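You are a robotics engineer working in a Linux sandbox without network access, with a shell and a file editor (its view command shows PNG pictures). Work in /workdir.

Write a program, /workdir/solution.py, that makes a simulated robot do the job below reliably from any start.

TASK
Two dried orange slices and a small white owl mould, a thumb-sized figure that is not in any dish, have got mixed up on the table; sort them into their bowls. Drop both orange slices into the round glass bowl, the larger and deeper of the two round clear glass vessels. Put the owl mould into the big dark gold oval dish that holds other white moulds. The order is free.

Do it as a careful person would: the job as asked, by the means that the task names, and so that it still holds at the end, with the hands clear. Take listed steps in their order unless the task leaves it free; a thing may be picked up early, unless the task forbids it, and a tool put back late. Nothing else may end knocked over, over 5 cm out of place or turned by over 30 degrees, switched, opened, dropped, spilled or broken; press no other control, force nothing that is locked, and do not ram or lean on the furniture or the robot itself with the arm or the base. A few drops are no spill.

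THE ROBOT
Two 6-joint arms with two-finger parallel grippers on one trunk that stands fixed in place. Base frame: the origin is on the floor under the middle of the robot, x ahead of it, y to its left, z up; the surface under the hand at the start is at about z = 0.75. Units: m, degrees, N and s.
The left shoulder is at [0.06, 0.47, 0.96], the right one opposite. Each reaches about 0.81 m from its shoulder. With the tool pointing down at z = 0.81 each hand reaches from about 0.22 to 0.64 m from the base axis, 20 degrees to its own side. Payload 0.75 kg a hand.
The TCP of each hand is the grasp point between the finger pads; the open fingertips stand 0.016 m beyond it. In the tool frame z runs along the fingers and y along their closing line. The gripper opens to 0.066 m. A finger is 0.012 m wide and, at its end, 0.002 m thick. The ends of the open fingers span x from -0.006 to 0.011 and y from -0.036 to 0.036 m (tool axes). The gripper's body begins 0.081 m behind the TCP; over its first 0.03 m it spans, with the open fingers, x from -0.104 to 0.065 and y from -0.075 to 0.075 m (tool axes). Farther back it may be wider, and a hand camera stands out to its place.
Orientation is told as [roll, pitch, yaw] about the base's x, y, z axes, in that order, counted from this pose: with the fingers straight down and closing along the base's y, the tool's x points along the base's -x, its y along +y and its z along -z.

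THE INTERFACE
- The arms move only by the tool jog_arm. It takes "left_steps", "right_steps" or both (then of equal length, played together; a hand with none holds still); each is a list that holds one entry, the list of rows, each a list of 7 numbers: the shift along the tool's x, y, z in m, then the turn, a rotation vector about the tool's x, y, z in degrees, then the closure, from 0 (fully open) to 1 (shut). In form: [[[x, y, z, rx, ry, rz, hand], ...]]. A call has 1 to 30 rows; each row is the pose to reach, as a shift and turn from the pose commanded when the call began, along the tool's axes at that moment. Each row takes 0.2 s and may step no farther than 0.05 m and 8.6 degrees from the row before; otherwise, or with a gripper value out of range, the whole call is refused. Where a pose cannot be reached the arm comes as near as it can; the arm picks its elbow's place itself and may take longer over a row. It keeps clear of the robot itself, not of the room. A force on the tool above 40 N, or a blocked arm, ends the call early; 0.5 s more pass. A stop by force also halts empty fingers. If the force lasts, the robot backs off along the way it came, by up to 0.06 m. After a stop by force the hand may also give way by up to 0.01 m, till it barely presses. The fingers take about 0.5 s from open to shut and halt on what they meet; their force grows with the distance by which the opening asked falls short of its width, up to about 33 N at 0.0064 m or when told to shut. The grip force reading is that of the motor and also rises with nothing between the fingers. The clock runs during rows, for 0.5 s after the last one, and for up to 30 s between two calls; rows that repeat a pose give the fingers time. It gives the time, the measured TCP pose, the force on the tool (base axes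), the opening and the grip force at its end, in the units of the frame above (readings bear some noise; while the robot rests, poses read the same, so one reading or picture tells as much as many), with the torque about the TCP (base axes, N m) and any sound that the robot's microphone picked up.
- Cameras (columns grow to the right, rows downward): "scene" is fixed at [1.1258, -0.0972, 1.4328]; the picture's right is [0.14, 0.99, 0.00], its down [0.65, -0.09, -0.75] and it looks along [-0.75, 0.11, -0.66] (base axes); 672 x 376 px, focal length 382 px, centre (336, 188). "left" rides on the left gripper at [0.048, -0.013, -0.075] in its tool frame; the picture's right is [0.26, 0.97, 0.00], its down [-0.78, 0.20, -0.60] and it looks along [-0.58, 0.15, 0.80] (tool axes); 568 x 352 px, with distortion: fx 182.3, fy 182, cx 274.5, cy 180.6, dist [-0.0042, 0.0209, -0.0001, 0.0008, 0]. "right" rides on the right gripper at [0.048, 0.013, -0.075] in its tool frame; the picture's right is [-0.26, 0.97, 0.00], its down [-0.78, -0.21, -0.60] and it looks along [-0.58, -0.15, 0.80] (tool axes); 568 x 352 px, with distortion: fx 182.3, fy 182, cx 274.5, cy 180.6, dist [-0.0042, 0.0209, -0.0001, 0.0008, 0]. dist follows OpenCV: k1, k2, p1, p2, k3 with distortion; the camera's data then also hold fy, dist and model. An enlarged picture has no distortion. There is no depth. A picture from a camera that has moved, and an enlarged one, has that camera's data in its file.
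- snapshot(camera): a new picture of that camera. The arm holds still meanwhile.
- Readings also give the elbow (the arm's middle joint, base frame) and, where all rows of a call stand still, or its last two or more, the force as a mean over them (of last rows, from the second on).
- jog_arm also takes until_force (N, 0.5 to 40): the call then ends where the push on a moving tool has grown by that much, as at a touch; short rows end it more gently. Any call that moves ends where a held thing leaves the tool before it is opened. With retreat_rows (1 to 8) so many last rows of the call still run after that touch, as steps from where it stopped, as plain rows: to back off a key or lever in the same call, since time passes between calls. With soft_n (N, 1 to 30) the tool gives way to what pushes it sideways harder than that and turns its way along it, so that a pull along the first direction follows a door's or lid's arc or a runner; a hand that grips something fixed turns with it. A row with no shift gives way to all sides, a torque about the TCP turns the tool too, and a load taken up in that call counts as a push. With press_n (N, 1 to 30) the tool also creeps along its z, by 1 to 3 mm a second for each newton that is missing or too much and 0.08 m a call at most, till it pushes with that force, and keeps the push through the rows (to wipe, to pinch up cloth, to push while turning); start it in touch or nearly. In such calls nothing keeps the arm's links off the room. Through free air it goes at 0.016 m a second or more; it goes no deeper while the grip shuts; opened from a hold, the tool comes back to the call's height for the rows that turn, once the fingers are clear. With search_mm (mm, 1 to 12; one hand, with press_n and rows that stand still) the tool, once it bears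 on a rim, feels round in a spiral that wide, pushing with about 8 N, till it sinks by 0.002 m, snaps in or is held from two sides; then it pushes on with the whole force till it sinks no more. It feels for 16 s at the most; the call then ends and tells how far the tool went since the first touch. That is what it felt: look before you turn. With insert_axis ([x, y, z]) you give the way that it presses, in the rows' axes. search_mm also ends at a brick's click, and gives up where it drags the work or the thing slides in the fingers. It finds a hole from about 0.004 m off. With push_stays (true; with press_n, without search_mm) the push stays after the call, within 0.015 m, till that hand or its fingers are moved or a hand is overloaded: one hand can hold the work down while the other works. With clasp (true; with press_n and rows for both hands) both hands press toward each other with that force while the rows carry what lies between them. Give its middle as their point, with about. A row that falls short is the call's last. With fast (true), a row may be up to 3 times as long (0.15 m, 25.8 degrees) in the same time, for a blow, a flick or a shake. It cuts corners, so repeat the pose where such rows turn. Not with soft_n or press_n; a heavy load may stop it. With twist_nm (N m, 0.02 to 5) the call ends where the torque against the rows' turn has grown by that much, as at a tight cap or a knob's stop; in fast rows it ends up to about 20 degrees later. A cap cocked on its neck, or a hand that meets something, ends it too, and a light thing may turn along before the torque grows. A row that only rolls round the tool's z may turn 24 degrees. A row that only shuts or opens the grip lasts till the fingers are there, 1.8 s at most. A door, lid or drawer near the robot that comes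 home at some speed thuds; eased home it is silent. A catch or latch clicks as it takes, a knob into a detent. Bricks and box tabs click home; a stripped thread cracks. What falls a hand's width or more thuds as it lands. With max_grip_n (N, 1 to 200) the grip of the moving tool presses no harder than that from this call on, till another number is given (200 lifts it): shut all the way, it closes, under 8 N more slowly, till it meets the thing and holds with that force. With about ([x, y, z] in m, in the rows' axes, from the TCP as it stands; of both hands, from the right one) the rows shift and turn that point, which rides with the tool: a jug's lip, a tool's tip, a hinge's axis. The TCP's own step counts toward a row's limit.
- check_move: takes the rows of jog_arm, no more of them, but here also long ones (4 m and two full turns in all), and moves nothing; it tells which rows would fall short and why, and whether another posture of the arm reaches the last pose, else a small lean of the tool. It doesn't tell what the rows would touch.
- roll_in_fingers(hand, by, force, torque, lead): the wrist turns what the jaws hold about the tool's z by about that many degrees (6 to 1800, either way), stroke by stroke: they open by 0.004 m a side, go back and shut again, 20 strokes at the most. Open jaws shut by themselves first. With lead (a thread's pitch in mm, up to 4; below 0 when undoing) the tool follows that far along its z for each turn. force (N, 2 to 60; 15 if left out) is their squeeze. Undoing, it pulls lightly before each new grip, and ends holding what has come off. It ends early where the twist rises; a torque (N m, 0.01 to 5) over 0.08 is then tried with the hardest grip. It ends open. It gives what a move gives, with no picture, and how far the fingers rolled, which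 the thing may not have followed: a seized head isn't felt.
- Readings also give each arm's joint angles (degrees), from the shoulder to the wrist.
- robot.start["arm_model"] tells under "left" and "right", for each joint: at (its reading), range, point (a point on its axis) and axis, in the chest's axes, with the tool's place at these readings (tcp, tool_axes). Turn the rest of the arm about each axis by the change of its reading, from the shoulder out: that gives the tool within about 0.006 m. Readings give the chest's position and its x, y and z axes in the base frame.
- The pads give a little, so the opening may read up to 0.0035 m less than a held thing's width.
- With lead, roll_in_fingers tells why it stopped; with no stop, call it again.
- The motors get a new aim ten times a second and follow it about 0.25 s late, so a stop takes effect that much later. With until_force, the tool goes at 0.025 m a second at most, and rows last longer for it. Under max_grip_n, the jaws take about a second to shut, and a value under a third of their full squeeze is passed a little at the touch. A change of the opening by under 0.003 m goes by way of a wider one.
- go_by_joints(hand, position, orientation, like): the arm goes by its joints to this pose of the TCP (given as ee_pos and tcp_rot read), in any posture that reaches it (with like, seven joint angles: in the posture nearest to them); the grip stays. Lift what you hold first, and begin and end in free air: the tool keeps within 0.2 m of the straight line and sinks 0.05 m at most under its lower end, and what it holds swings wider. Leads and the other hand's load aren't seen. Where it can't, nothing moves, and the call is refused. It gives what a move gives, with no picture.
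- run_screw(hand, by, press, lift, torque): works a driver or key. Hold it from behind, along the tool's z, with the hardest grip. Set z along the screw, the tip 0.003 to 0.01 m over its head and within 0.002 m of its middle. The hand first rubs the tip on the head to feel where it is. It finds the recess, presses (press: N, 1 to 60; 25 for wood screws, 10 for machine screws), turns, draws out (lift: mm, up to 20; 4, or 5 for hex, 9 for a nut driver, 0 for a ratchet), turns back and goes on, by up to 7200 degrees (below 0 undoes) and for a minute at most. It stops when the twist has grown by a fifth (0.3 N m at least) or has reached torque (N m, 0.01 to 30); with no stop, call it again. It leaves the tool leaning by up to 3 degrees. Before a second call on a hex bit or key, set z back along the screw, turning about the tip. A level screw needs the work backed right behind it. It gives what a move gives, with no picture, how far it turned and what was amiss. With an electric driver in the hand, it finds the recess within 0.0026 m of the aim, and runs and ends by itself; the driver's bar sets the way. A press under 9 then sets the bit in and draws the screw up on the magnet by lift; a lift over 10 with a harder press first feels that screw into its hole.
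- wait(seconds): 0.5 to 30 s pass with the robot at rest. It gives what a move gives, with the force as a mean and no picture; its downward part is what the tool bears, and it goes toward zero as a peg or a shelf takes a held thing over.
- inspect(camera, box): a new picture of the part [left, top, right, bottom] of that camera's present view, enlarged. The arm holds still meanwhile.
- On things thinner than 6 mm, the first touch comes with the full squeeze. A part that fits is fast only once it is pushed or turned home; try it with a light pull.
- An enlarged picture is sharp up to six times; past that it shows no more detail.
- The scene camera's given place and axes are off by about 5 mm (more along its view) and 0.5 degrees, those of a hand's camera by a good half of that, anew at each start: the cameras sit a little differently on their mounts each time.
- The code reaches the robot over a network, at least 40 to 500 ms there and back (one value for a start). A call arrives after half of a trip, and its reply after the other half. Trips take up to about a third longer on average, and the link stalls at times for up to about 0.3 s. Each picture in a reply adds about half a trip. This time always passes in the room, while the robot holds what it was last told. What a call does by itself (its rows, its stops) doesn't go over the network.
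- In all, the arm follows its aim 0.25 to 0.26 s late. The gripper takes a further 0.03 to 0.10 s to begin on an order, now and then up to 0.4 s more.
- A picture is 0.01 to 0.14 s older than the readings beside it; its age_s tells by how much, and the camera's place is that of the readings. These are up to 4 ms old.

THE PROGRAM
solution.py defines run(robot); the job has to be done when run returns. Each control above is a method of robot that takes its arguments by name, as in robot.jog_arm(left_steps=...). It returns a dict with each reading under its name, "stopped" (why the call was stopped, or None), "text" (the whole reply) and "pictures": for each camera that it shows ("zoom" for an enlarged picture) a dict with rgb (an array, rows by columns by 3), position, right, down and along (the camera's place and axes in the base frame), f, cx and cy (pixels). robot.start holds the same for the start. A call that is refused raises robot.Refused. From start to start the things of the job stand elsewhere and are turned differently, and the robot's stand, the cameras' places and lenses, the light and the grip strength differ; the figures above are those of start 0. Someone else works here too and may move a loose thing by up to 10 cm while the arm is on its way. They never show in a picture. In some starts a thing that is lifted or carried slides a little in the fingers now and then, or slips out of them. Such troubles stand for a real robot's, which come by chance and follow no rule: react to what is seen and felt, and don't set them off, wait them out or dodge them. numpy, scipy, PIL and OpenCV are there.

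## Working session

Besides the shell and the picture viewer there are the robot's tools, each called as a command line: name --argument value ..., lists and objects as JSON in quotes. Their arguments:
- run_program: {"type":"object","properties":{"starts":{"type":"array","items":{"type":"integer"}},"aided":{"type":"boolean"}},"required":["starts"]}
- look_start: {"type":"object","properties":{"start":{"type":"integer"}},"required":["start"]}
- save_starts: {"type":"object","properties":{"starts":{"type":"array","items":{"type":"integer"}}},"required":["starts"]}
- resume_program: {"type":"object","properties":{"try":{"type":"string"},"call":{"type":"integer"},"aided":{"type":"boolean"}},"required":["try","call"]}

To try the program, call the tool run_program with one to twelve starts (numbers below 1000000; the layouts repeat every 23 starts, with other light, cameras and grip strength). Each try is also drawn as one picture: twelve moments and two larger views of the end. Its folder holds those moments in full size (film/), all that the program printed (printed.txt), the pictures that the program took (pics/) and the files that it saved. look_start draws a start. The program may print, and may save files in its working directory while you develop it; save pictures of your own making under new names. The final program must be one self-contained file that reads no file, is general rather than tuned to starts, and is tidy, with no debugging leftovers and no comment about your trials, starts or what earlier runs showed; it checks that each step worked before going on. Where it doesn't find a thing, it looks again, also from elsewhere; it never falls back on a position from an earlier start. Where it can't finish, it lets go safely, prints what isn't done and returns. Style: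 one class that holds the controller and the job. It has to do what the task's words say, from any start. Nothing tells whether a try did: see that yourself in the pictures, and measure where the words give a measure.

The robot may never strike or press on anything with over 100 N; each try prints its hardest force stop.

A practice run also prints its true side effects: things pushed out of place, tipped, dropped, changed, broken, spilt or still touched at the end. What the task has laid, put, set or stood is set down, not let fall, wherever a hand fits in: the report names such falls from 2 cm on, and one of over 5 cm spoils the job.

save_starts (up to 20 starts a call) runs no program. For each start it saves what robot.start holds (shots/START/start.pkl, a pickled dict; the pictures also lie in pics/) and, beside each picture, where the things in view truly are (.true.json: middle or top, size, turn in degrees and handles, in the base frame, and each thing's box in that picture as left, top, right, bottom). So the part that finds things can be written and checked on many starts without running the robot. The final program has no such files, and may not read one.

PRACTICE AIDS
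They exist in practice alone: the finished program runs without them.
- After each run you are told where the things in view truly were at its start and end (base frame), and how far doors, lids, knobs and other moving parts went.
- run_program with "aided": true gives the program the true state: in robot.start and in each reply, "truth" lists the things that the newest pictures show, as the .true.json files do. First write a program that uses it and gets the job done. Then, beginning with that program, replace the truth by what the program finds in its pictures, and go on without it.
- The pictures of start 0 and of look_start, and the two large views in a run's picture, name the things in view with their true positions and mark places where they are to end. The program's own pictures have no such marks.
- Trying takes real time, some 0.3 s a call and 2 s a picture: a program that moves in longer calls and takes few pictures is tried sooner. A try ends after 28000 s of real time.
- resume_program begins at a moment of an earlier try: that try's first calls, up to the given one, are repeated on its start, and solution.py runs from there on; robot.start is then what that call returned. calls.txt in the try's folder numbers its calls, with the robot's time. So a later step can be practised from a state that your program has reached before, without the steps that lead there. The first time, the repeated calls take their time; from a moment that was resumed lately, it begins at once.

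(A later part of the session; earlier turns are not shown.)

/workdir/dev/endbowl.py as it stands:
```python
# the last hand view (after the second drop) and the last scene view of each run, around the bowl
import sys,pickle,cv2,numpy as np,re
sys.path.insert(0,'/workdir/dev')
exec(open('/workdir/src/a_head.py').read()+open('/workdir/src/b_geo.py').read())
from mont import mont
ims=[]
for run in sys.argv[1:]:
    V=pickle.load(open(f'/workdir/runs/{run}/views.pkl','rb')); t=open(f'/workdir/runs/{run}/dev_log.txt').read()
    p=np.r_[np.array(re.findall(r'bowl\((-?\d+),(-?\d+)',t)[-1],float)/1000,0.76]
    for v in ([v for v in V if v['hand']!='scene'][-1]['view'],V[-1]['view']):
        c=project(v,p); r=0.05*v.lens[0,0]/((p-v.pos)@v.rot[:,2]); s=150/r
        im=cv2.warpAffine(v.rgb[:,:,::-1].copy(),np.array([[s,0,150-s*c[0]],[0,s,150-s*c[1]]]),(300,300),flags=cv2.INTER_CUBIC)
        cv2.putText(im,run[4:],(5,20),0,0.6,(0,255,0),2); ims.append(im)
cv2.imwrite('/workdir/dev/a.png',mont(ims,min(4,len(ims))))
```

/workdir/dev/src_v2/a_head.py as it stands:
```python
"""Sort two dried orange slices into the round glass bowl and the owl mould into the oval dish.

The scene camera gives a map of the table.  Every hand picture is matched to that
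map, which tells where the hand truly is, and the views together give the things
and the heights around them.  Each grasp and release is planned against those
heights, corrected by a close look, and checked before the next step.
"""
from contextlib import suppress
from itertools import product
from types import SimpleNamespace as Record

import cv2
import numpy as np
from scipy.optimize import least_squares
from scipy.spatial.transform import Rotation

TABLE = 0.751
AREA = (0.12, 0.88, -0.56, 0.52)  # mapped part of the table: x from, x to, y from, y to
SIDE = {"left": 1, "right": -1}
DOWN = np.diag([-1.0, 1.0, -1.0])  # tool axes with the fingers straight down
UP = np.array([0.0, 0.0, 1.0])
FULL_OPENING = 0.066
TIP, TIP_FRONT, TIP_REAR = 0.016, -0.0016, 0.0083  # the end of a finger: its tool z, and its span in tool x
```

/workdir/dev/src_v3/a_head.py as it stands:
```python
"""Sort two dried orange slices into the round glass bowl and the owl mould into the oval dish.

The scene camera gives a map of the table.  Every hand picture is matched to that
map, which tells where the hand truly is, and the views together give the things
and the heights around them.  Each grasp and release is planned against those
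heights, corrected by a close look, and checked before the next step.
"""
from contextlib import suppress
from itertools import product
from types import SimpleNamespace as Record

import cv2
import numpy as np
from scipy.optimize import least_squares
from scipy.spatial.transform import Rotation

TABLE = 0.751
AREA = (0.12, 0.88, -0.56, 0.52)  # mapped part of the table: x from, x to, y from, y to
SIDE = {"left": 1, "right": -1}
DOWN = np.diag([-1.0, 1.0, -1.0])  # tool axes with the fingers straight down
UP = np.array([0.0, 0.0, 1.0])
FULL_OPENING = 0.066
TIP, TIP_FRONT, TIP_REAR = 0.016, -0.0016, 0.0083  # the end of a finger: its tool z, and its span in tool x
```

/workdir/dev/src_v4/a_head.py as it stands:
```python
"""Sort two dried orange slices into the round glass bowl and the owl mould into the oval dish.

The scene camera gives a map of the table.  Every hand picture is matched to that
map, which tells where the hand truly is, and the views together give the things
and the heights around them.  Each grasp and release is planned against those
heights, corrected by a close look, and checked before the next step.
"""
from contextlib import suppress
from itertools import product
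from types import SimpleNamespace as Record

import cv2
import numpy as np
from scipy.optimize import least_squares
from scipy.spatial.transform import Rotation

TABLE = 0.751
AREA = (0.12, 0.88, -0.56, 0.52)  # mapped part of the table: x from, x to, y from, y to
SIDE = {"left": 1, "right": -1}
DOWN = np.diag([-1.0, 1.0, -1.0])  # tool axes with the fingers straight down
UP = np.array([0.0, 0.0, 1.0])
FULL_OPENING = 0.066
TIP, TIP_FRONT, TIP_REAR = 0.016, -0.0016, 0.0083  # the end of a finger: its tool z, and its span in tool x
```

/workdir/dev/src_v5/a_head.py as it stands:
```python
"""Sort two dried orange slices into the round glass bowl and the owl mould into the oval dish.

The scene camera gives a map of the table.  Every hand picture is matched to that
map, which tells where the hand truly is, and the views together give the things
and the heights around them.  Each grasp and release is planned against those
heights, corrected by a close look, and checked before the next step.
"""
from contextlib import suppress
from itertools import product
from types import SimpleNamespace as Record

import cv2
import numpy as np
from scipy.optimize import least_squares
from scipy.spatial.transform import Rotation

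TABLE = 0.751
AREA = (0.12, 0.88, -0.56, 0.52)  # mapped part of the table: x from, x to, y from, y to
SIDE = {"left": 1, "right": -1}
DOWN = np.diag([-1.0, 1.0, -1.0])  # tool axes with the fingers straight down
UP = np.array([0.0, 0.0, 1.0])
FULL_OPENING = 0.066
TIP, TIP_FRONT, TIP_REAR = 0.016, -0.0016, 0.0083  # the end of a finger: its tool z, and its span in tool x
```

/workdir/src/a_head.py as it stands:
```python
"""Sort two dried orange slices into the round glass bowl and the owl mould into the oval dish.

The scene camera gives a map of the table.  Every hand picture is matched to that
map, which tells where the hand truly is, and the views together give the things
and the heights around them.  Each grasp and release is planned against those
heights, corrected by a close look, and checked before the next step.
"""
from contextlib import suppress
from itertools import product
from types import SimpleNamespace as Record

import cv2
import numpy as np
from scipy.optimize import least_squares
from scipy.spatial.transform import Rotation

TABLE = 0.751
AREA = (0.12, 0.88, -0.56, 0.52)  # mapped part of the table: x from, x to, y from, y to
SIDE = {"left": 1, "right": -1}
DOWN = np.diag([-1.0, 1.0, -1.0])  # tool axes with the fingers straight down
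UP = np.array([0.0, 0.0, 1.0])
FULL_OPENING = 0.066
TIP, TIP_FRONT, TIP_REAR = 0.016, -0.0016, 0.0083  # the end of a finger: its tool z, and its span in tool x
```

run_program --starts '[58,59,60,61,62,63,64,65,66,67,68]'

```text
start 58: the program ran to its end; ended at 255 s after 151 calls; force stops 0; side effects: none; picture: runs/025_start58/film.png
truly, at the start (base frame, m): owl mould middle [0.372, 0.032, 0.779], turned 94.0 degrees; oval dish middle [0.667, 0.134, 0.77], turned -100.0 degrees; dried orange slice middle [0.31, -0.062, 0.753], turned -171.0 degrees; round glass bowl middle [0.406, -0.317, 0.786], turned -176.0 degrees; dried orange slice middle [0.308, 0.015, 0.753], turned -180.0 degrees; paper cup middle [0.492, 0.089, 0.796], turned 108.0 degrees; fragrance bottle cap middle [0.517, 0.154, 0.806], turned -98.0 degrees; square glass middle [0.46, 0.0, 0.78], turned -93.0 degrees; fragrance bottle middle [0.517, 0.154, 0.78], turned -98.0 degrees; pipette middle [0.444, -0.088, 0.758], turned 33.0 degrees; place mat middle [0.427, -0.051, 0.751], turned -90.0 degrees; wooden wick holder middle [0.448, -0.065, 0.752], turned 38.0 degrees; paper towel middle [0.371, 0.344, 0.751], its own corners [[0.262, 0.233, 0.754], [0.478, 0.231, 0.753], [0.48, 0.455, 0.757], [0.264, 0.458, 0.754]], 100% lying open; long candle wick middle [0.532, -0.016, 0.757], turned -85.0 degrees; paper towel middle [0.381, 0.355, 0.75], its own corners [[0.321, 0.212, 0.75], [0.527, 0.302, 0.75], [0.441, 0.499, 0.752], [0.235, 0.409, 0.748]], 100% lying open; taper candle middle [0.663, -0.103, 0.962], turned -90.0 degrees
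truly, at the end (base frame, m): owl mould middle [0.655, 0.191, 0.779], turned 79.0 degrees; oval dish middle [0.667, 0.134, 0.77], turned -100.0 degrees; dried orange slice middle [0.407, -0.316, 0.756], turned 159.0 degrees; round glass bowl middle [0.406, -0.317, 0.786], turned -176.0 degrees; dried orange slice middle [0.408, -0.317, 0.76], turned 140.0 degrees; paper towel middle [0.371, 0.344, 0.751], its own corners [[0.262, 0.233, 0.754], [0.478, 0.231, 0.753], [0.48, 0.455, 0.757], [0.264, 0.458, 0.754]], 100% lying open; paper towel middle [0.381, 0.355, 0.75], its own corners [[0.321, 0.212, 0.75], [0.527, 0.302, 0.75], [0.441, 0.499, 0.752], [0.235, 0.409, 0.748]], 100% lying open; pipette middle [0.445, -0.087, 0.758], turned 33.0 degrees

start 59: the program ran to its end; ended at 289 s after 141 calls; force stops 0; side effects: none; picture: runs/025_start59/film.png
truly, at the start (base frame, m): owl mould middle [0.313, 0.146, 0.779], turned 70.0 degrees; oval dish middle [0.617, 0.134, 0.77], turned -100.0 degrees; dried orange slice middle [0.279, -0.002, 0.753], turned 100.0 degrees; round glass bowl middle [0.399, -0.229, 0.787], turned -123.0 degrees; dried orange slice middle [0.257, -0.117, 0.753], turned 28.0 degrees; paper cup middle [0.442, 0.089, 0.796], turned 108.0 degrees; fragrance bottle cap middle [0.467, 0.154, 0.806], turned -98.0 degrees; fragrance bottle middle [0.467, 0.154, 0.78], turned -98.0 degrees; square glass middle [0.41, 0.0, 0.78], turned -93.0 degrees; pipette middle [0.394, -0.088, 0.758], turned 33.0 degrees; taper candle middle [0.613, -0.103, 0.962], turned -90.0 degrees; wooden wick holder middle [0.398, -0.065, 0.752], turned 38.0 degrees; place mat middle [0.377, -0.051, 0.751], turned -90.0 degrees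; long candle wick middle [0.482, -0.016, 0.757], turned -85.0 degrees; paper towel middle [0.321, 0.344, 0.751], its own corners [[0.212, 0.233, 0.754], [0.428, 0.231, 0.753], [0.43, 0.455, 0.757], [0.214, 0.458, 0.754]], 100% lying open; paper towel middle [0.331, 0.355, 0.75], its own corners [[0.271, 0.212, 0.75], [0.477, 0.302, 0.75], [0.391, 0.499, 0.752], [0.185, 0.409, 0.748]], 100% lying open
truly, at the end (base frame, m): owl mould middle [0.6, 0.185, 0.779], turned 88.0 degrees; oval dish middle [0.617, 0.134, 0.77], turned -100.0 degrees; dried orange slice middle [0.399, -0.23, 0.757], turned 132.0 degrees; round glass bowl middle [0.399, -0.229, 0.787], turned -123.0 degrees; paper towel middle [0.321, 0.344, 0.751], its own corners [[0.212, 0.233, 0.754], [0.428, 0.231, 0.753], [0.43, 0.455, 0.757], [0.214, 0.458, 0.754]], 100% lying open; paper towel middle [0.331, 0.355, 0.75], its own corners [[0.271, 0.212, 0.75], [0.477, 0.302, 0.75], [0.391, 0.499, 0.752], [0.185, 0.409, 0.748]], 100% lying open; pipette middle [0.394, -0.088, 0.758], turned 33.0 degrees; fragrance bottle cap middle [0.467, 0.153, 0.806], turned -98.0 degrees; paper cup middle [0.442, 0.088, 0.796], turned 108.0 degrees; place mat middle [0.377, -0.051, 0.751], turned -90.0 degrees; tealight glass middle [0.453, -0.34, 0.764], turned -90.0 degrees; wooden wick holder middle [0.399, -0.066, 0.752], turned 38.0 degrees; fragrance bottle middle [0.467, 0.153, 0.78], turned -98.0 degrees

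start 60: the program ran to its end; ended at 227 s after 160 calls; force stops 0; side effects: none; picture: runs/025_start60/film.png
truly, at the start (base frame, m): owl mould middle [0.313, 0.076, 0.779], turned -145.0 degrees; oval dish middle [0.617, 0.134, 0.77], turned -100.0 degrees; dried orange slice middle [0.263, -0.055, 0.753], turned 106.0 degrees; round glass bowl middle [0.423, -0.208, 0.787], turned 102.0 degrees; dried orange slice middle [0.279, -0.149, 0.753], turned 152.0 degrees; paper cup middle [0.442, 0.089, 0.796], turned 108.0 degrees; fragrance bottle cap middle [0.467, 0.154, 0.806], turned -98.0 degrees; square glass middle [0.41, 0.0, 0.78], turned -93.0 degrees; fragrance bottle middle [0.467, 0.154, 0.78], turned -98.0 degrees; place mat middle [0.377, -0.051, 0.751], turned -90.0 degrees; long candle wick middle [0.482, -0.016, 0.757], turned -85.0 degrees; wooden wick holder middle [0.398, -0.065, 0.752], turned 38.0 degrees; taper candle middle [0.613, -0.103, 0.962], turned -90.0 degrees; pipette middle [0.394, -0.088, 0.758], turned 33.0 degrees; leaf mould middle [0.608, 0.065, 0.755], turned -50.0 degrees; paper towel middle [0.321, 0.344, 0.751], its own corners [[0.212, 0.233, 0.754], [0.428, 0.231, 0.753], [0.43, 0.456, 0.757], [0.214, 0.458, 0.754]], 100% lying open
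truly, at the end (base frame, m): owl mould middle [0.583, 0.184, 0.779], turned -118.0 degrees; oval dish middle [0.617, 0.134, 0.77], turned -100.0 degrees; dried orange slice middle [0.425, -0.208, 0.757], turned 82.0 degrees; round glass bowl middle [0.423, -0.208, 0.787], turned 102.0 degrees; dried orange slice middle [0.418, -0.21, 0.761], turned 100.0 degrees; paper towel middle [0.321, 0.344, 0.751], its own corners [[0.212, 0.233, 0.754], [0.428, 0.231, 0.753], [0.43, 0.456, 0.757], [0.214, 0.458, 0.754]], 100% lying open; paper towel middle [0.331, 0.355, 0.75], its own corners [[0.271, 0.212, 0.75], [0.477, 0.302, 0.75], [0.391, 0.499, 0.752], [0.185, 0.409, 0.748]], 100% lying open; pipette middle [0.394, -0.088, 0.758], turned 33.0 degrees; fragrance bottle cap middle [0.467, 0.154, 0.806], turned -98.0 degrees; paper cup middle [0.442, 0.089, 0.796], turned 108.0 degrees; place mat middle [0.377, -0.051, 0.751], turned -90.0 degrees; wooden wick holder middle [0.399, -0.065, 0.752], turned 38.0 degrees; fragrance bottle middle [0.467, 0.154, 0.78], turned -98.0 degrees; tealight glass middle [0.453, -0.34, 0.764], turned -90.0 degrees

start 61: the program ran to its end; ended at 242 s after 161 calls; force stops 0; side effects: none; picture: runs/025_start61/film.png
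truly, at the start (base frame, m): owl mould middle [0.296, 0.051, 0.779], turned 172.0 degrees; oval dish middle [0.667, 0.134, 0.77], turned -100.0 degrees; dried orange slice middle [0.313, -0.02, 0.753], turned 122.0 degrees; round glass bowl middle [0.51, -0.234, 0.787], turned -93.0 degrees; dried orange slice middle [0.344, -0.203, 0.753], turned -122.0 degrees; pipette middle [0.444, -0.088, 0.758], turned 33.0 degrees; taper candle middle [0.663, -0.103, 0.962], turned -90.0 degrees; wooden wick holder middle [0.448, -0.065, 0.752], turned 38.0 degrees; paper cup middle [0.492, 0.089, 0.796], turned 108.0 degrees; place mat middle [0.427, -0.051, 0.751], turned -90.0 degrees; tealight glass middle [0.503, -0.34, 0.764], turned -90.0 degrees; square glass middle [0.46, 0.0, 0.78], turned -93.0 degrees; fragrance bottle cap middle [0.517, 0.154, 0.806], turned -98.0 degrees; fragrance bottle middle [0.517, 0.154, 0.78], turned -98.0 degrees; long candle wick middle [0.532, -0.016, 0.757], turned -85.0 degrees; candlestick middle [0.663, -0.103, 0.818], turned -60.0 degrees
truly, at the end (base frame, m): owl mould middle [0.654, 0.186, 0.779], turned -141.0 degrees; oval dish middle [0.667, 0.134, 0.77], turned -100.0 degrees; dried orange slice middle [0.505, -0.233, 0.757], turned 89.0 degrees; round glass bowl middle [0.504, -0.232, 0.787], turned -94.0 degrees; dried orange slice middle [0.504, -0.231, 0.761], turned -144.0 degrees; paper towel middle [0.371, 0.344, 0.751], its own corners [[0.262, 0.233, 0.754], [0.478, 0.231, 0.753], [0.48, 0.455, 0.757], [0.264, 0.458, 0.754]], 100% lying open; paper towel middle [0.381, 0.355, 0.75], its own corners [[0.321, 0.212, 0.75], [0.527, 0.302, 0.75], [0.441, 0.499, 0.752], [0.235, 0.409, 0.748]], 100% lying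 open; pipette middle [0.44, -0.085, 0.758], turned 32.0 degrees

start 62: the program ran to its end; ended at 274 s after 162 calls; force stops 0; side effects: none; picture: runs/025_start62/film.png
truly, at the start (base frame, m): owl mould middle [0.348, 0.136, 0.779], turned 100.0 degrees; oval dish middle [0.667, 0.134, 0.77], turned -100.0 degrees; dried orange slice middle [0.355, 0.068, 0.753], turned 8.0 degrees; round glass bowl middle [0.447, -0.228, 0.787], turned -9.0 degrees; dried orange slice middle [0.33, -0.034, 0.753], turned -16.0 degrees; fragrance bottle cap middle [0.517, 0.154, 0.806], turned -98.0 degrees; paper cup middle [0.492, 0.089, 0.796], turned 108.0 degrees; fragrance bottle middle [0.517, 0.154, 0.78], turned -98.0 degrees; paper towel middle [0.371, 0.344, 0.751], its own corners [[0.262, 0.233, 0.754], [0.478, 0.231, 0.753], [0.48, 0.456, 0.757], [0.264, 0.458, 0.754]], 100% lying open; paper towel middle [0.381, 0.355, 0.75], its own corners [[0.321, 0.212, 0.75], [0.527, 0.302, 0.75], [0.441, 0.499, 0.752], [0.235, 0.409, 0.748]], 100% lying open; square glass middle [0.46, 0.0, 0.78], turned -93.0 degrees; pipette middle [0.444, -0.088, 0.758], turned 33.0 degrees; long candle wick middle [0.532, -0.016, 0.757], turned -85.0 degrees; place mat middle [0.427, -0.051, 0.751], turned -90.0 degrees; wooden wick holder middle [0.448, -0.065, 0.752], turned 38.0 degrees; small block mould middle [0.684, 0.124, 0.765], turned -14.0 degrees
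truly, at the end (base frame, m): owl mould middle [0.65, 0.193, 0.779], turned 89.0 degrees; oval dish middle [0.667, 0.134, 0.77], turned -100.0 degrees; dried orange slice middle [0.448, -0.224, 0.757], turned -114.0 degrees; round glass bowl middle [0.447, -0.227, 0.787], turned -9.0 degrees; dried orange slice middle [0.449, -0.22, 0.761], turned -44.0 degrees; paper towel middle [0.371, 0.344, 0.751], its own corners [[0.262, 0.233, 0.754], [0.478, 0.231, 0.753], [0.48, 0.456, 0.757], [0.264, 0.458, 0.754]], 100% lying open; paper towel middle [0.381, 0.355, 0.75], its own corners [[0.321, 0.212, 0.75], [0.527, 0.302, 0.75], [0.441, 0.499, 0.752], [0.235, 0.409, 0.748]], 100% lying open; pipette middle [0.444, -0.087, 0.758], turned 33.0 degrees

start 63: the program ran to its end; ended at 302 s after 165 calls; force stops 0; side effects: none; picture: runs/025_start63/film.png
truly, at the start (base frame, m): owl mould middle [0.293, 0.059, 0.779], turned -158.0 degrees; oval dish middle [0.667, 0.134, 0.77], turned -100.0 degrees; dried orange slice middle [0.296, -0.033, 0.753], turned -13.0 degrees; round glass bowl middle [0.447, -0.225, 0.787], turned 124.0 degrees; dried orange slice middle [0.332, -0.131, 0.753], turned -160.0 degrees; pipette middle [0.444, -0.088, 0.758], turned 33.0 degrees; place mat middle [0.427, -0.051, 0.751], turned -90.0 degrees; wooden wick holder middle [0.448, -0.065, 0.752], turned 38.0 degrees; square glass middle [0.46, 0.0, 0.78], turned -93.0 degrees; taper candle middle [0.663, -0.103, 0.962], turned -90.0 degrees; paper cup middle [0.492, 0.089, 0.796], turned 108.0 degrees; fragrance bottle cap middle [0.517, 0.154, 0.806], turned -98.0 degrees; long candle wick middle [0.532, -0.016, 0.757], turned -85.0 degrees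; fragrance bottle middle [0.517, 0.154, 0.78], turned -98.0 degrees; tealight glass middle [0.503, -0.34, 0.764], turned -90.0 degrees; paper towel middle [0.371, 0.344, 0.751], its own corners [[0.262, 0.233, 0.754], [0.478, 0.231, 0.753], [0.48, 0.455, 0.757], [0.264, 0.458, 0.754]], 100% lying open
truly, at the end (base frame, m): owl mould middle [0.649, 0.197, 0.779], turned -109.0 degrees; oval dish middle [0.667, 0.134, 0.77], turned -100.0 degrees; dried orange slice middle [0.443, -0.221, 0.757], turned -43.0 degrees; round glass bowl middle [0.447, -0.225, 0.787], turned 124.0 degrees; dried orange slice middle [0.449, -0.229, 0.761], turned -156.0 degrees; paper towel middle [0.371, 0.344, 0.751], its own corners [[0.262, 0.233, 0.754], [0.478, 0.231, 0.753], [0.48, 0.455, 0.757], [0.264, 0.458, 0.754]], 100% lying open; paper towel middle [0.381, 0.355, 0.75], its own corners [[0.321, 0.212, 0.75], [0.527, 0.302, 0.75], [0.441, 0.499, 0.752], [0.235, 0.409, 0.748]], 100% lying open; pipette middle [0.444, -0.088, 0.758], turned 33.0 degrees

start 64: the program ran to its end; ended at 344 s after 177 calls; force stops 0; side effects: none; picture: runs/025_start64/film.png
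truly, at the start (base frame, m): owl mould middle [0.359, 0.151, 0.779], turned -101.0 degrees; oval dish middle [0.667, 0.134, 0.77], turned -100.0 degrees; dried orange slice middle [0.353, 0.098, 0.753], turned -177.0 degrees; round glass bowl middle [0.516, -0.22, 0.787], turned 80.0 degrees; dried orange slice middle [0.298, -0.002, 0.753], turned 133.0 degrees; pipette middle [0.444, -0.088, 0.758], turned 33.0 degrees; place mat middle [0.427, -0.051, 0.751], turned -90.0 degrees; wooden wick holder middle [0.448, -0.065, 0.752], turned 38.0 degrees; square glass middle [0.46, 0.001, 0.78], turned -93.0 degrees; paper cup middle [0.492, 0.089, 0.796], turned 108.0 degrees; fragrance bottle cap middle [0.517, 0.154, 0.806], turned -98.0 degrees; taper candle middle [0.663, -0.103, 0.962], turned -90.0 degrees; long candle wick middle [0.532, -0.016, 0.757], turned -85.0 degrees; fragrance bottle middle [0.517, 0.154, 0.78], turned -98.0 degrees; paper towel middle [0.371, 0.344, 0.751], its own corners [[0.262, 0.233, 0.754], [0.478, 0.231, 0.753], [0.48, 0.456, 0.757], [0.264, 0.458, 0.754]], 100% lying open; paper towel middle [0.381, 0.355, 0.75], its own corners [[0.321, 0.212, 0.75], [0.527, 0.302, 0.75], [0.441, 0.499, 0.752], [0.235, 0.409, 0.748]], 100% lying open
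truly, at the end (base frame, m): owl mould middle [0.655, 0.185, 0.779], turned -42.0 degrees; oval dish middle [0.667, 0.134, 0.77], turned -100.0 degrees; dried orange slice middle [0.514, -0.222, 0.757], turned 161.0 degrees; round glass bowl middle [0.516, -0.22, 0.787], turned 80.0 degrees; dried orange slice middle [0.515, -0.219, 0.761], turned 138.0 degrees; paper towel middle [0.371, 0.344, 0.751], its own corners [[0.262, 0.233, 0.754], [0.478, 0.231, 0.753], [0.48, 0.456, 0.757], [0.264, 0.458, 0.754]], 100% lying open; paper towel middle [0.381, 0.355, 0.75], its own corners [[0.321, 0.212, 0.75], [0.527, 0.302, 0.75], [0.441, 0.499, 0.752], [0.235, 0.409, 0.748]], 100% lying open; pipette middle [0.444, -0.088, 0.758], turned 33.0 degrees
Looking again: the slice is not seen where it was

start 65: the program ran to its end; ended at 379 s after 215 calls; force stops 0; side effects: none; picture: runs/025_start65/film.png
truly, at the start (base frame, m): owl mould middle [0.317, 0.121, 0.779], turned 123.0 degrees; oval dish middle [0.617, 0.134, 0.77], turned -100.0 degrees; dried orange slice middle [0.278, -0.035, 0.753], turned -87.0 degrees; round glass bowl middle [0.311, -0.212, 0.787], turned 153.0 degrees; dried orange slice middle [0.247, -0.097, 0.753], turned 7.0 degrees; paper cup middle [0.442, 0.089, 0.796], turned 108.0 degrees; square glass middle [0.409, 0.0, 0.78], turned -93.0 degrees; fragrance bottle cap middle [0.467, 0.154, 0.806], turned -98.0 degrees; pipette middle [0.394, -0.088, 0.758], turned 33.0 degrees; place mat middle [0.377, -0.051, 0.751], turned -90.0 degrees; fragrance bottle middle [0.467, 0.154, 0.78], turned -98.0 degrees; wooden wick holder middle [0.398, -0.065, 0.752], turned 38.0 degrees; long candle wick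 middle [0.482, -0.016, 0.757], turned -85.0 degrees; taper candle middle [0.613, -0.103, 0.962], turned -90.0 degrees; paper towel middle [0.321, 0.344, 0.751], its own corners [[0.212, 0.233, 0.754], [0.428, 0.231, 0.753], [0.43, 0.455, 0.757], [0.214, 0.458, 0.754]], 100% lying open; paper towel middle [0.331, 0.355, 0.75], its own corners [[0.271, 0.212, 0.75], [0.477, 0.302, 0.75], [0.391, 0.499, 0.752], [0.185, 0.409, 0.748]], 100% lying open
truly, at the end (base frame, m): owl mould middle [0.632, 0.219, 0.779], turned 175.0 degrees; oval dish middle [0.617, 0.134, 0.77], turned -100.0 degrees; dried orange slice middle [0.312, -0.209, 0.757], turned 40.0 degrees; round glass bowl middle [0.313, -0.209, 0.787], turned 153.0 degrees; dried orange slice middle [0.314, -0.209, 0.761], turned 42.0 degrees; paper towel middle [0.321, 0.344, 0.751], its own corners [[0.212, 0.233, 0.754], [0.428, 0.231, 0.753], [0.43, 0.455, 0.757], [0.214, 0.458, 0.754]], 100% lying open; paper towel middle [0.331, 0.355, 0.75], its own corners [[0.271, 0.212, 0.75], [0.477, 0.302, 0.75], [0.391, 0.499, 0.752], [0.185, 0.409, 0.748]], 100% lying open; pipette middle [0.396, -0.085, 0.758], turned 33.0 degrees; fragrance bottle cap middle [0.47, 0.156, 0.806], turned -98.0 degrees; paper cup middle [0.445, 0.091, 0.796], turned 108.0 degrees; place mat middle [0.38, -0.048, 0.751], turned -90.0 degrees; tealight glass middle [0.453, -0.34, 0.764], turned -90.0 degrees; wooden wick holder middle [0.401, -0.063, 0.752], turned 38.0 degrees; fragrance bottle middle [0.47, 0.156, 0.78], turned -98.0 degrees

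start 66: the program ran to its end; ended at 241 s after 151 calls; force stops 0; side effects: none; picture: runs/025_start66/film.png
truly, at the start (base frame, m): owl mould middle [0.213, 0.147, 0.778], turned 98.0 degrees; oval dish middle [0.617, 0.134, 0.77], turned -100.0 degrees; dried orange slice middle [0.342, 0.105, 0.753], turned -177.0 degrees; round glass bowl middle [0.409, -0.223, 0.787], turned -42.0 degrees; dried orange slice middle [0.247, -0.177, 0.753], turned -42.0 degrees; pipette middle [0.394, -0.088, 0.758], turned 33.0 degrees; paper cup middle [0.442, 0.089, 0.796], turned 108.0 degrees; fragrance bottle cap middle [0.467, 0.154, 0.806], turned -98.0 degrees; wooden wick holder middle [0.398, -0.065, 0.752], turned 38.0 degrees; place mat middle [0.377, -0.051, 0.751], turned -90.0 degrees; square glass middle [0.41, 0.0, 0.78], turned -93.0 degrees; fragrance bottle middle [0.467, 0.154, 0.78], turned -98.0 degrees; taper candle middle [0.613, -0.103, 0.962], turned -90.0 degrees; long candle wick middle [0.482, -0.016, 0.757], turned -85.0 degrees; tealight glass middle [0.453, -0.34, 0.764], turned -90.0 degrees; paper towel middle [0.321, 0.344, 0.751], its own corners [[0.212, 0.233, 0.754], [0.428, 0.231, 0.753], [0.43, 0.455, 0.757], [0.214, 0.458, 0.754]], 100% lying open
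truly, at the end (base frame, m): owl mould middle [0.608, 0.186, 0.779], turned -140.0 degrees; oval dish middle [0.617, 0.134, 0.77], turned -100.0 degrees; dried orange slice middle [0.416, -0.221, 0.757], turned 160.0 degrees; round glass bowl middle [0.411, -0.223, 0.787], turned -41.0 degrees; dried orange slice middle [0.414, -0.218, 0.761], turned -50.0 degrees; paper towel middle [0.321, 0.344, 0.751], its own corners [[0.212, 0.233, 0.754], [0.428, 0.231, 0.753], [0.43, 0.455, 0.757], [0.214, 0.458, 0.754]], 100% lying open; paper towel middle [0.331, 0.355, 0.75], its own corners [[0.271, 0.212, 0.75], [0.477, 0.302, 0.75], [0.391, 0.499, 0.752], [0.185, 0.409, 0.748]], 100% lying open; pipette middle [0.396, -0.088, 0.758], turned 33.0 degrees; fragrance bottle cap middle [0.468, 0.154, 0.806], turned -98.0 degrees; paper cup middle [0.443, 0.089, 0.796], turned 108.0 degrees; place mat middle [0.379, -0.051, 0.751], turned -90.0 degrees; fragrance bottle middle [0.468, 0.154, 0.78], turned -98.0 degrees; tealight glass middle [0.453, -0.34, 0.764], turned -90.0 degrees; wooden wick holder middle [0.4, -0.065, 0.752], turned 39.0 degrees

start 67: the program ran to its end; ended at 420 s after 260 calls; force stops 0; side effects: none; picture: runs/025_start67/film.png
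truly, at the start (base frame, m): owl mould middle [0.394, 0.147, 0.779], turned -115.0 degrees; oval dish middle [0.667, 0.134, 0.77], turned -100.0 degrees; dried orange slice middle [0.316, 0.031, 0.753], turned -175.0 degrees; round glass bowl middle [0.499, -0.224, 0.787], turned 122.0 degrees; dried orange slice middle [0.336, -0.085, 0.753], turned -7.0 degrees; pipette middle [0.444, -0.088, 0.758], turned 33.0 degrees; place mat middle [0.427, -0.051, 0.751], turned -90.0 degrees; wooden wick holder middle [0.448, -0.065, 0.752], turned 38.0 degrees; square glass middle [0.46, 0.0, 0.78], turned -93.0 degrees; paper cup middle [0.492, 0.089, 0.796], turned 108.0 degrees; fragrance bottle cap middle [0.517, 0.154, 0.806], turned -98.0 degrees; fragrance bottle middle [0.517, 0.154, 0.78], turned -98.0 degrees; taper candle middle [0.663, -0.103, 0.962], turned -90.0 degrees; paper towel middle [0.371, 0.344, 0.751], its own corners [[0.262, 0.233, 0.754], [0.478, 0.231, 0.753], [0.48, 0.456, 0.757], [0.264, 0.458, 0.754]], 100% lying open; long candle wick middle [0.532, -0.016, 0.757], turned -85.0 degrees; paper towel middle [0.381, 0.355, 0.75], its own corners [[0.321, 0.212, 0.75], [0.527, 0.302, 0.75], [0.441, 0.499, 0.752], [0.235, 0.409, 0.748]], 100% lying open
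truly, at the end (base frame, m): owl mould middle [0.65, 0.184, 0.779], turned -112.0 degrees; oval dish middle [0.667, 0.134, 0.77], turned -100.0 degrees; dried orange slice middle [0.503, -0.222, 0.761], turned -95.0 degrees; round glass bowl middle [0.504, -0.225, 0.787], turned 122.0 degrees; dried orange slice middle [0.504, -0.225, 0.757], turned -32.0 degrees; paper towel middle [0.371, 0.344, 0.751], its own corners [[0.262, 0.233, 0.754], [0.478, 0.231, 0.753], [0.48, 0.456, 0.757], [0.264, 0.458, 0.754]], 100% lying open; paper towel middle [0.381, 0.355, 0.75], its own corners [[0.321, 0.212, 0.75], [0.527, 0.302, 0.75], [0.441, 0.499, 0.752], [0.235, 0.409, 0.748]], 100% lying open; pipette middle [0.448, -0.09, 0.758], turned 33.0 degrees
Looking again: the right arm was stopped: stopped in row 18 (right hand): the held thing left the tool; the commanded pose is now the measured one
Looking again: the right arm was stopped: stopped in row 13 (right hand): the held thing left the tool; the commanded pose is now the measured one

start 68: the program ran to its end; ended at 403 s after 205 calls; force stops 0; side effects: none; picture: runs/025_start68/film.png
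truly, at the start (base frame, m): owl mould middle [0.328, 0.084, 0.779], turned 117.0 degrees; oval dish middle [0.667, 0.134, 0.77], turned -100.0 degrees; dried orange slice middle [0.331, 0.01, 0.753], turned -176.0 degrees; round glass bowl middle [0.362, -0.218, 0.787], turned -84.0 degrees; dried orange slice middle [0.307, -0.081, 0.753], turned -88.0 degrees; paper cup middle [0.492, 0.089, 0.796], turned 108.0 degrees; fragrance bottle cap middle [0.517, 0.154, 0.806], turned -98.0 degrees; fragrance bottle middle [0.517, 0.154, 0.78], turned -98.0 degrees; pipette middle [0.444, -0.088, 0.758], turned 33.0 degrees; square glass middle [0.459, 0.0, 0.78], turned -93.0 degrees; paper towel middle [0.371, 0.344, 0.751], its own corners [[0.262, 0.233, 0.754], [0.478, 0.231, 0.753], [0.48, 0.455, 0.757], [0.264, 0.458, 0.754]], 100% lying open; place mat middle [0.427, -0.051, 0.751], turned -90.0 degrees; wooden wick holder middle [0.448, -0.065, 0.752], turned 38.0 degrees; paper towel middle [0.381, 0.355, 0.75], its own corners [[0.321, 0.212, 0.75], [0.527, 0.302, 0.75], [0.441, 0.499, 0.752], [0.235, 0.409, 0.748]], 100% lying open; taper candle middle [0.663, -0.103, 0.962], turned -90.0 degrees; long candle wick middle [0.532, -0.016, 0.757], turned -85.0 degrees
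truly, at the end (base frame, m): owl mould middle [0.64, 0.182, 0.779], turned 143.0 degrees; oval dish middle [0.667, 0.134, 0.77], turned -100.0 degrees; dried orange slice middle [0.363, -0.218, 0.757], turned 149.0 degrees; round glass bowl middle [0.362, -0.218, 0.787], turned -84.0 degrees; dried orange slice middle [0.365, -0.209, 0.761], turned -106.0 degrees; paper towel middle [0.371, 0.344, 0.751], its own corners [[0.262, 0.233, 0.754], [0.478, 0.231, 0.753], [0.48, 0.455, 0.757], [0.264, 0.458, 0.754]], 100% lying open; paper towel middle [0.381, 0.355, 0.75], its own corners [[0.321, 0.212, 0.75], [0.527, 0.302, 0.75], [0.441, 0.499, 0.752], [0.235, 0.409, 0.748]], 100% lying open; pipette middle [0.443, -0.088, 0.758], turned 33.0 degrees
```

```bash
cd /workdir && grep "STOCK\|PLAN\|grip\|hold\|DROPPED\|!!\|touch" runs/025_start59/dev_log.txt | sed 's/ cpu.*//; s/  */ /g; s/ | .*//' | cut -c1-160 | tail -26; python3 dev/endbowl.py 025_start59 025_start65
```

```text
[ 42 103.9] hold w28.9 f13.2
[ 43 110.6] hold w28.9 f13.4
[ 48 115.0] hold w28.9 f13.5
[ 55 125.8] touch [601.1 182.4 777.1] miss[ 1.3 -0.5 14. ] rot[-0.4 -0.3 0.2] F[-5.4 3.2 4.2] w28.9
[ 56 128.3] grip 0.0429 w42.9 f0.0
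[ 65 138.7] STOCK {'owl': 0, 'slice': 2} large_slice(276,-2 y0 s1.66) small_slice(254,-116 y0 s1.56)
[ 65 138.7] PLAN large_slice(276,-2 y0 s1.66) right pos[279.8 -1.2 767. ] lean0 gap22 cost0.5 head5 -> pos[ 398.7 -226.1 843. ] lean0 gap22 cost0.3 head36
[ 84 182.1] touch [280.3 -1.2 767. ] miss[-1. 0.6 -0.4] rot[-0.1 0.3 0.2] F[-3.2 -5.5 5.2] w49.7
[ 85 184.6] grip 0.028 w39.5 f3.2
[ 85 184.6] hold w39.5 f3.2
[ 86 186.8] hold w34.8 f4.1
[ 87 192.4] hold w34.2 f3.5
[ 92 200.3] hold w34.3 f3.4
[ 93 203.1] grip 0.048299999999999996 w48.0 f0.2
[ 95 205.8] DROPPED large_slice(398,-228 y0 s1.56)
[105 218.3] STOCK {'owl': 0, 'slice': 1} small_slice(255,-117 y0 s1.59)
[105 218.3] PLAN small_slice(255,-117 y0 s1.59) right pos[ 257.8 -113.6 767. ] lean-10 gap16 cost1.0 head46 -> pos[ 398.7 -227.1 843. ] lean0 gap22 cost0.3 head
[122 254.3] touch [ 257.8 -113.6 767. ] miss[-0.5 -0.1 -0.7] rot[-0.2 0.1 -0.3] F[-5.1 -8.7 8.1] w50.4
[123 258.1] grip 0.028 w34.8 f3.4
[123 258.1] hold w34.8 f3.4
[124 260.2] hold w32.4 f2.7
[125 265.3] hold w31.8 f2.6
[130 273.0] hold w31.8 f3.1
[131 275.6] grip 0.0458 w46.1 f0.1
[133 278.3] DROPPED large_slice(400,-227 y0 s1.52)
[141 284.7] STOCK {'owl': 0, 'slice': 0}
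```

View /workdir/dev/a.png

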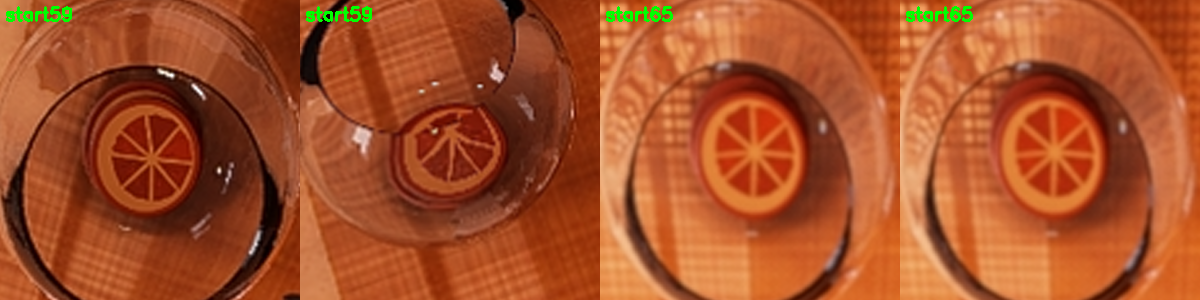

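```bash
cd /workdir; grep -n "sink\|touch" runs/025_start59/dev_log.txt | head -60; wc -l src/*
```

```text
40:[ 49  116.6]     sink miss[ 0.2 -0.3  1.9] rot[-0.1 -0.3 -0.1] F[ 4.7 -2.9  5.3] w28.9
41:[ 50  118.1]     sink miss[-0.9  0.4  0.4] rot[0.1 0.1 0. ] F[-2.   0.6  4.7] w28.9
42:[ 51  119.6]     sink miss[ 2.7 -1.3  6.9] rot[-0.5 -0.6 -0. ] F[-21.7  10.    3.4] w28.9
43:[ 52  121.2]     sink miss[-2.3  1.5 -0.1] rot[-0.1  0.2  0.2] F[-3.8  1.6  3.3] w28.9
44:[ 53  122.7]     sink miss[-0.4  0.5  5. ] rot[-0.2  0.3  0.2] F[-24.1  12.2   1.8] w28.9
45:[ 54  124.2]     sink miss[ 0.5 -0.   7.5] rot[-0.3 -0.1  0.2] F[-11.6   6.1   3.6] w28.9
46:[ 55  125.8]     sink miss[ 1.3 -0.5  8.8] rot[-0.4 -0.3  0.2] F[-5.4  3.2  4.2] w28.9
47:[ 55  125.8]   touch [601.1 182.4 777.1] miss[ 1.3 -0.5 14. ] rot[-0.4 -0.3  0.2] F[-5.4  3.2  4.2] w28.9
63:[ 76  169.8]     sink miss[-0.9  1.  -1. ] rot[-0.1  0.3  0.2] F[-2.7 -6.7  3.6] w49.9
64:[ 77  171.3]     sink miss[-1.6  1.8 -0.5] rot[0.1 0.2 0.3] F[ 6.5 12.5 -3.1] w49.9
65:[ 78  172.9]     sink miss[ 0.2 -0.4 -0.9] rot[0.1 0.2 0.2] F[ 6.6 15.4 -3.9] w49.9
66:[ 79  174.4]     sink miss[-0.2  1.   1.5] rot[0.2 0.1 0.2] F[-2.4 -6.3 -3.9] w49.9
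67:[ 80  175.9]     sink miss[-1.7  0.4 -1. ] rot[-0.1  0.3  0.3] F[ -5.5 -13.2   2.9] w49.9
68:[ 81  177.5]     sink miss[-1.7  0.6  0. ] rot[-0.   0.3  0.3] F[ -5.9 -13.8   2.8] w49.9
69:[ 82  179.0]     sink miss[-1.7  0.8  1. ] rot[-0.   0.3  0.3] F[ -5.5 -12.3   2.9] w49.9
70:[ 83  180.5]     sink miss[-1.2  0.7  1.8] rot[-0.   0.3  0.2] F[-3.7 -6.4  4. ] w49.9
71:[ 84  182.1]     sink miss[-1.   0.6  2.6] rot[-0.1  0.3  0.2] F[-3.2 -5.5  5.2] w49.7
72:[ 84  182.1]   touch [280.3  -1.2 767. ] miss[-1.   0.6 -0.4] rot[-0.1  0.3  0.2] F[-3.2 -5.5  5.2] w49.7
104:[114  242.1]     sink miss[-0.3  0.3 -0.7] rot[-0.2  0.   0.6] F[1.9 2.6 4.7] w50.4
105:[115  243.6]     sink miss[ 1.3 -1.1 -0. ] rot[-0.1 -0.1 -0. ] F[1.5 3.1 4. ] w50.4
106:[116  245.1]     sink miss[-0.8 -0.1 -2. ] rot[-0.1  0.  -0. ] F[1.1 0.1 4.8] w50.4
107:[117  246.7]     sink miss[-0.9 -0.5 -0.7] rot[-0.2  0.2  0. ] F[-2.4 -2.8 -4.2] w50.4
108:[118  248.2]     sink miss[-0.1  0.8  0.5] rot[ 0.1 -0.1 -0.3] F[ 5.5  8.6 -5.2] w50.4
109:[119  249.7]     sink miss[-0.6 -0.1 -0.3] rot[-0.1  0.1 -0.4] F[0.3 1.5 3.9] w50.4
110:[120  251.3]     sink miss[-0.7 -0.3  0.5] rot[-0.2  0.1 -0.3] F[-6.2 -8.7  5.9] w50.4
111:[121  252.8]     sink miss[-0.6 -0.2  1.5] rot[-0.2  0.1 -0.3] F[-5.6 -8.4  6.1] w50.4
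112:[122  254.3]     sink miss[-0.5 -0.1  2.4] rot[-0.2  0.1 -0.3] F[-5.1 -8.7  8.1] w50.4
113:[122  254.3]   touch [ 257.8 -113.6  767. ] miss[-0.5 -0.1 -0.7] rot[-0.2  0.1 -0.3] F[-5.1 -8.7  8.1] w50.4
   23 src/a_head.py
  236 src/b_geo.py
  199 src/c_find.py
  189 src/d_room.py
  599 src/e_job.py
 1246 total
```

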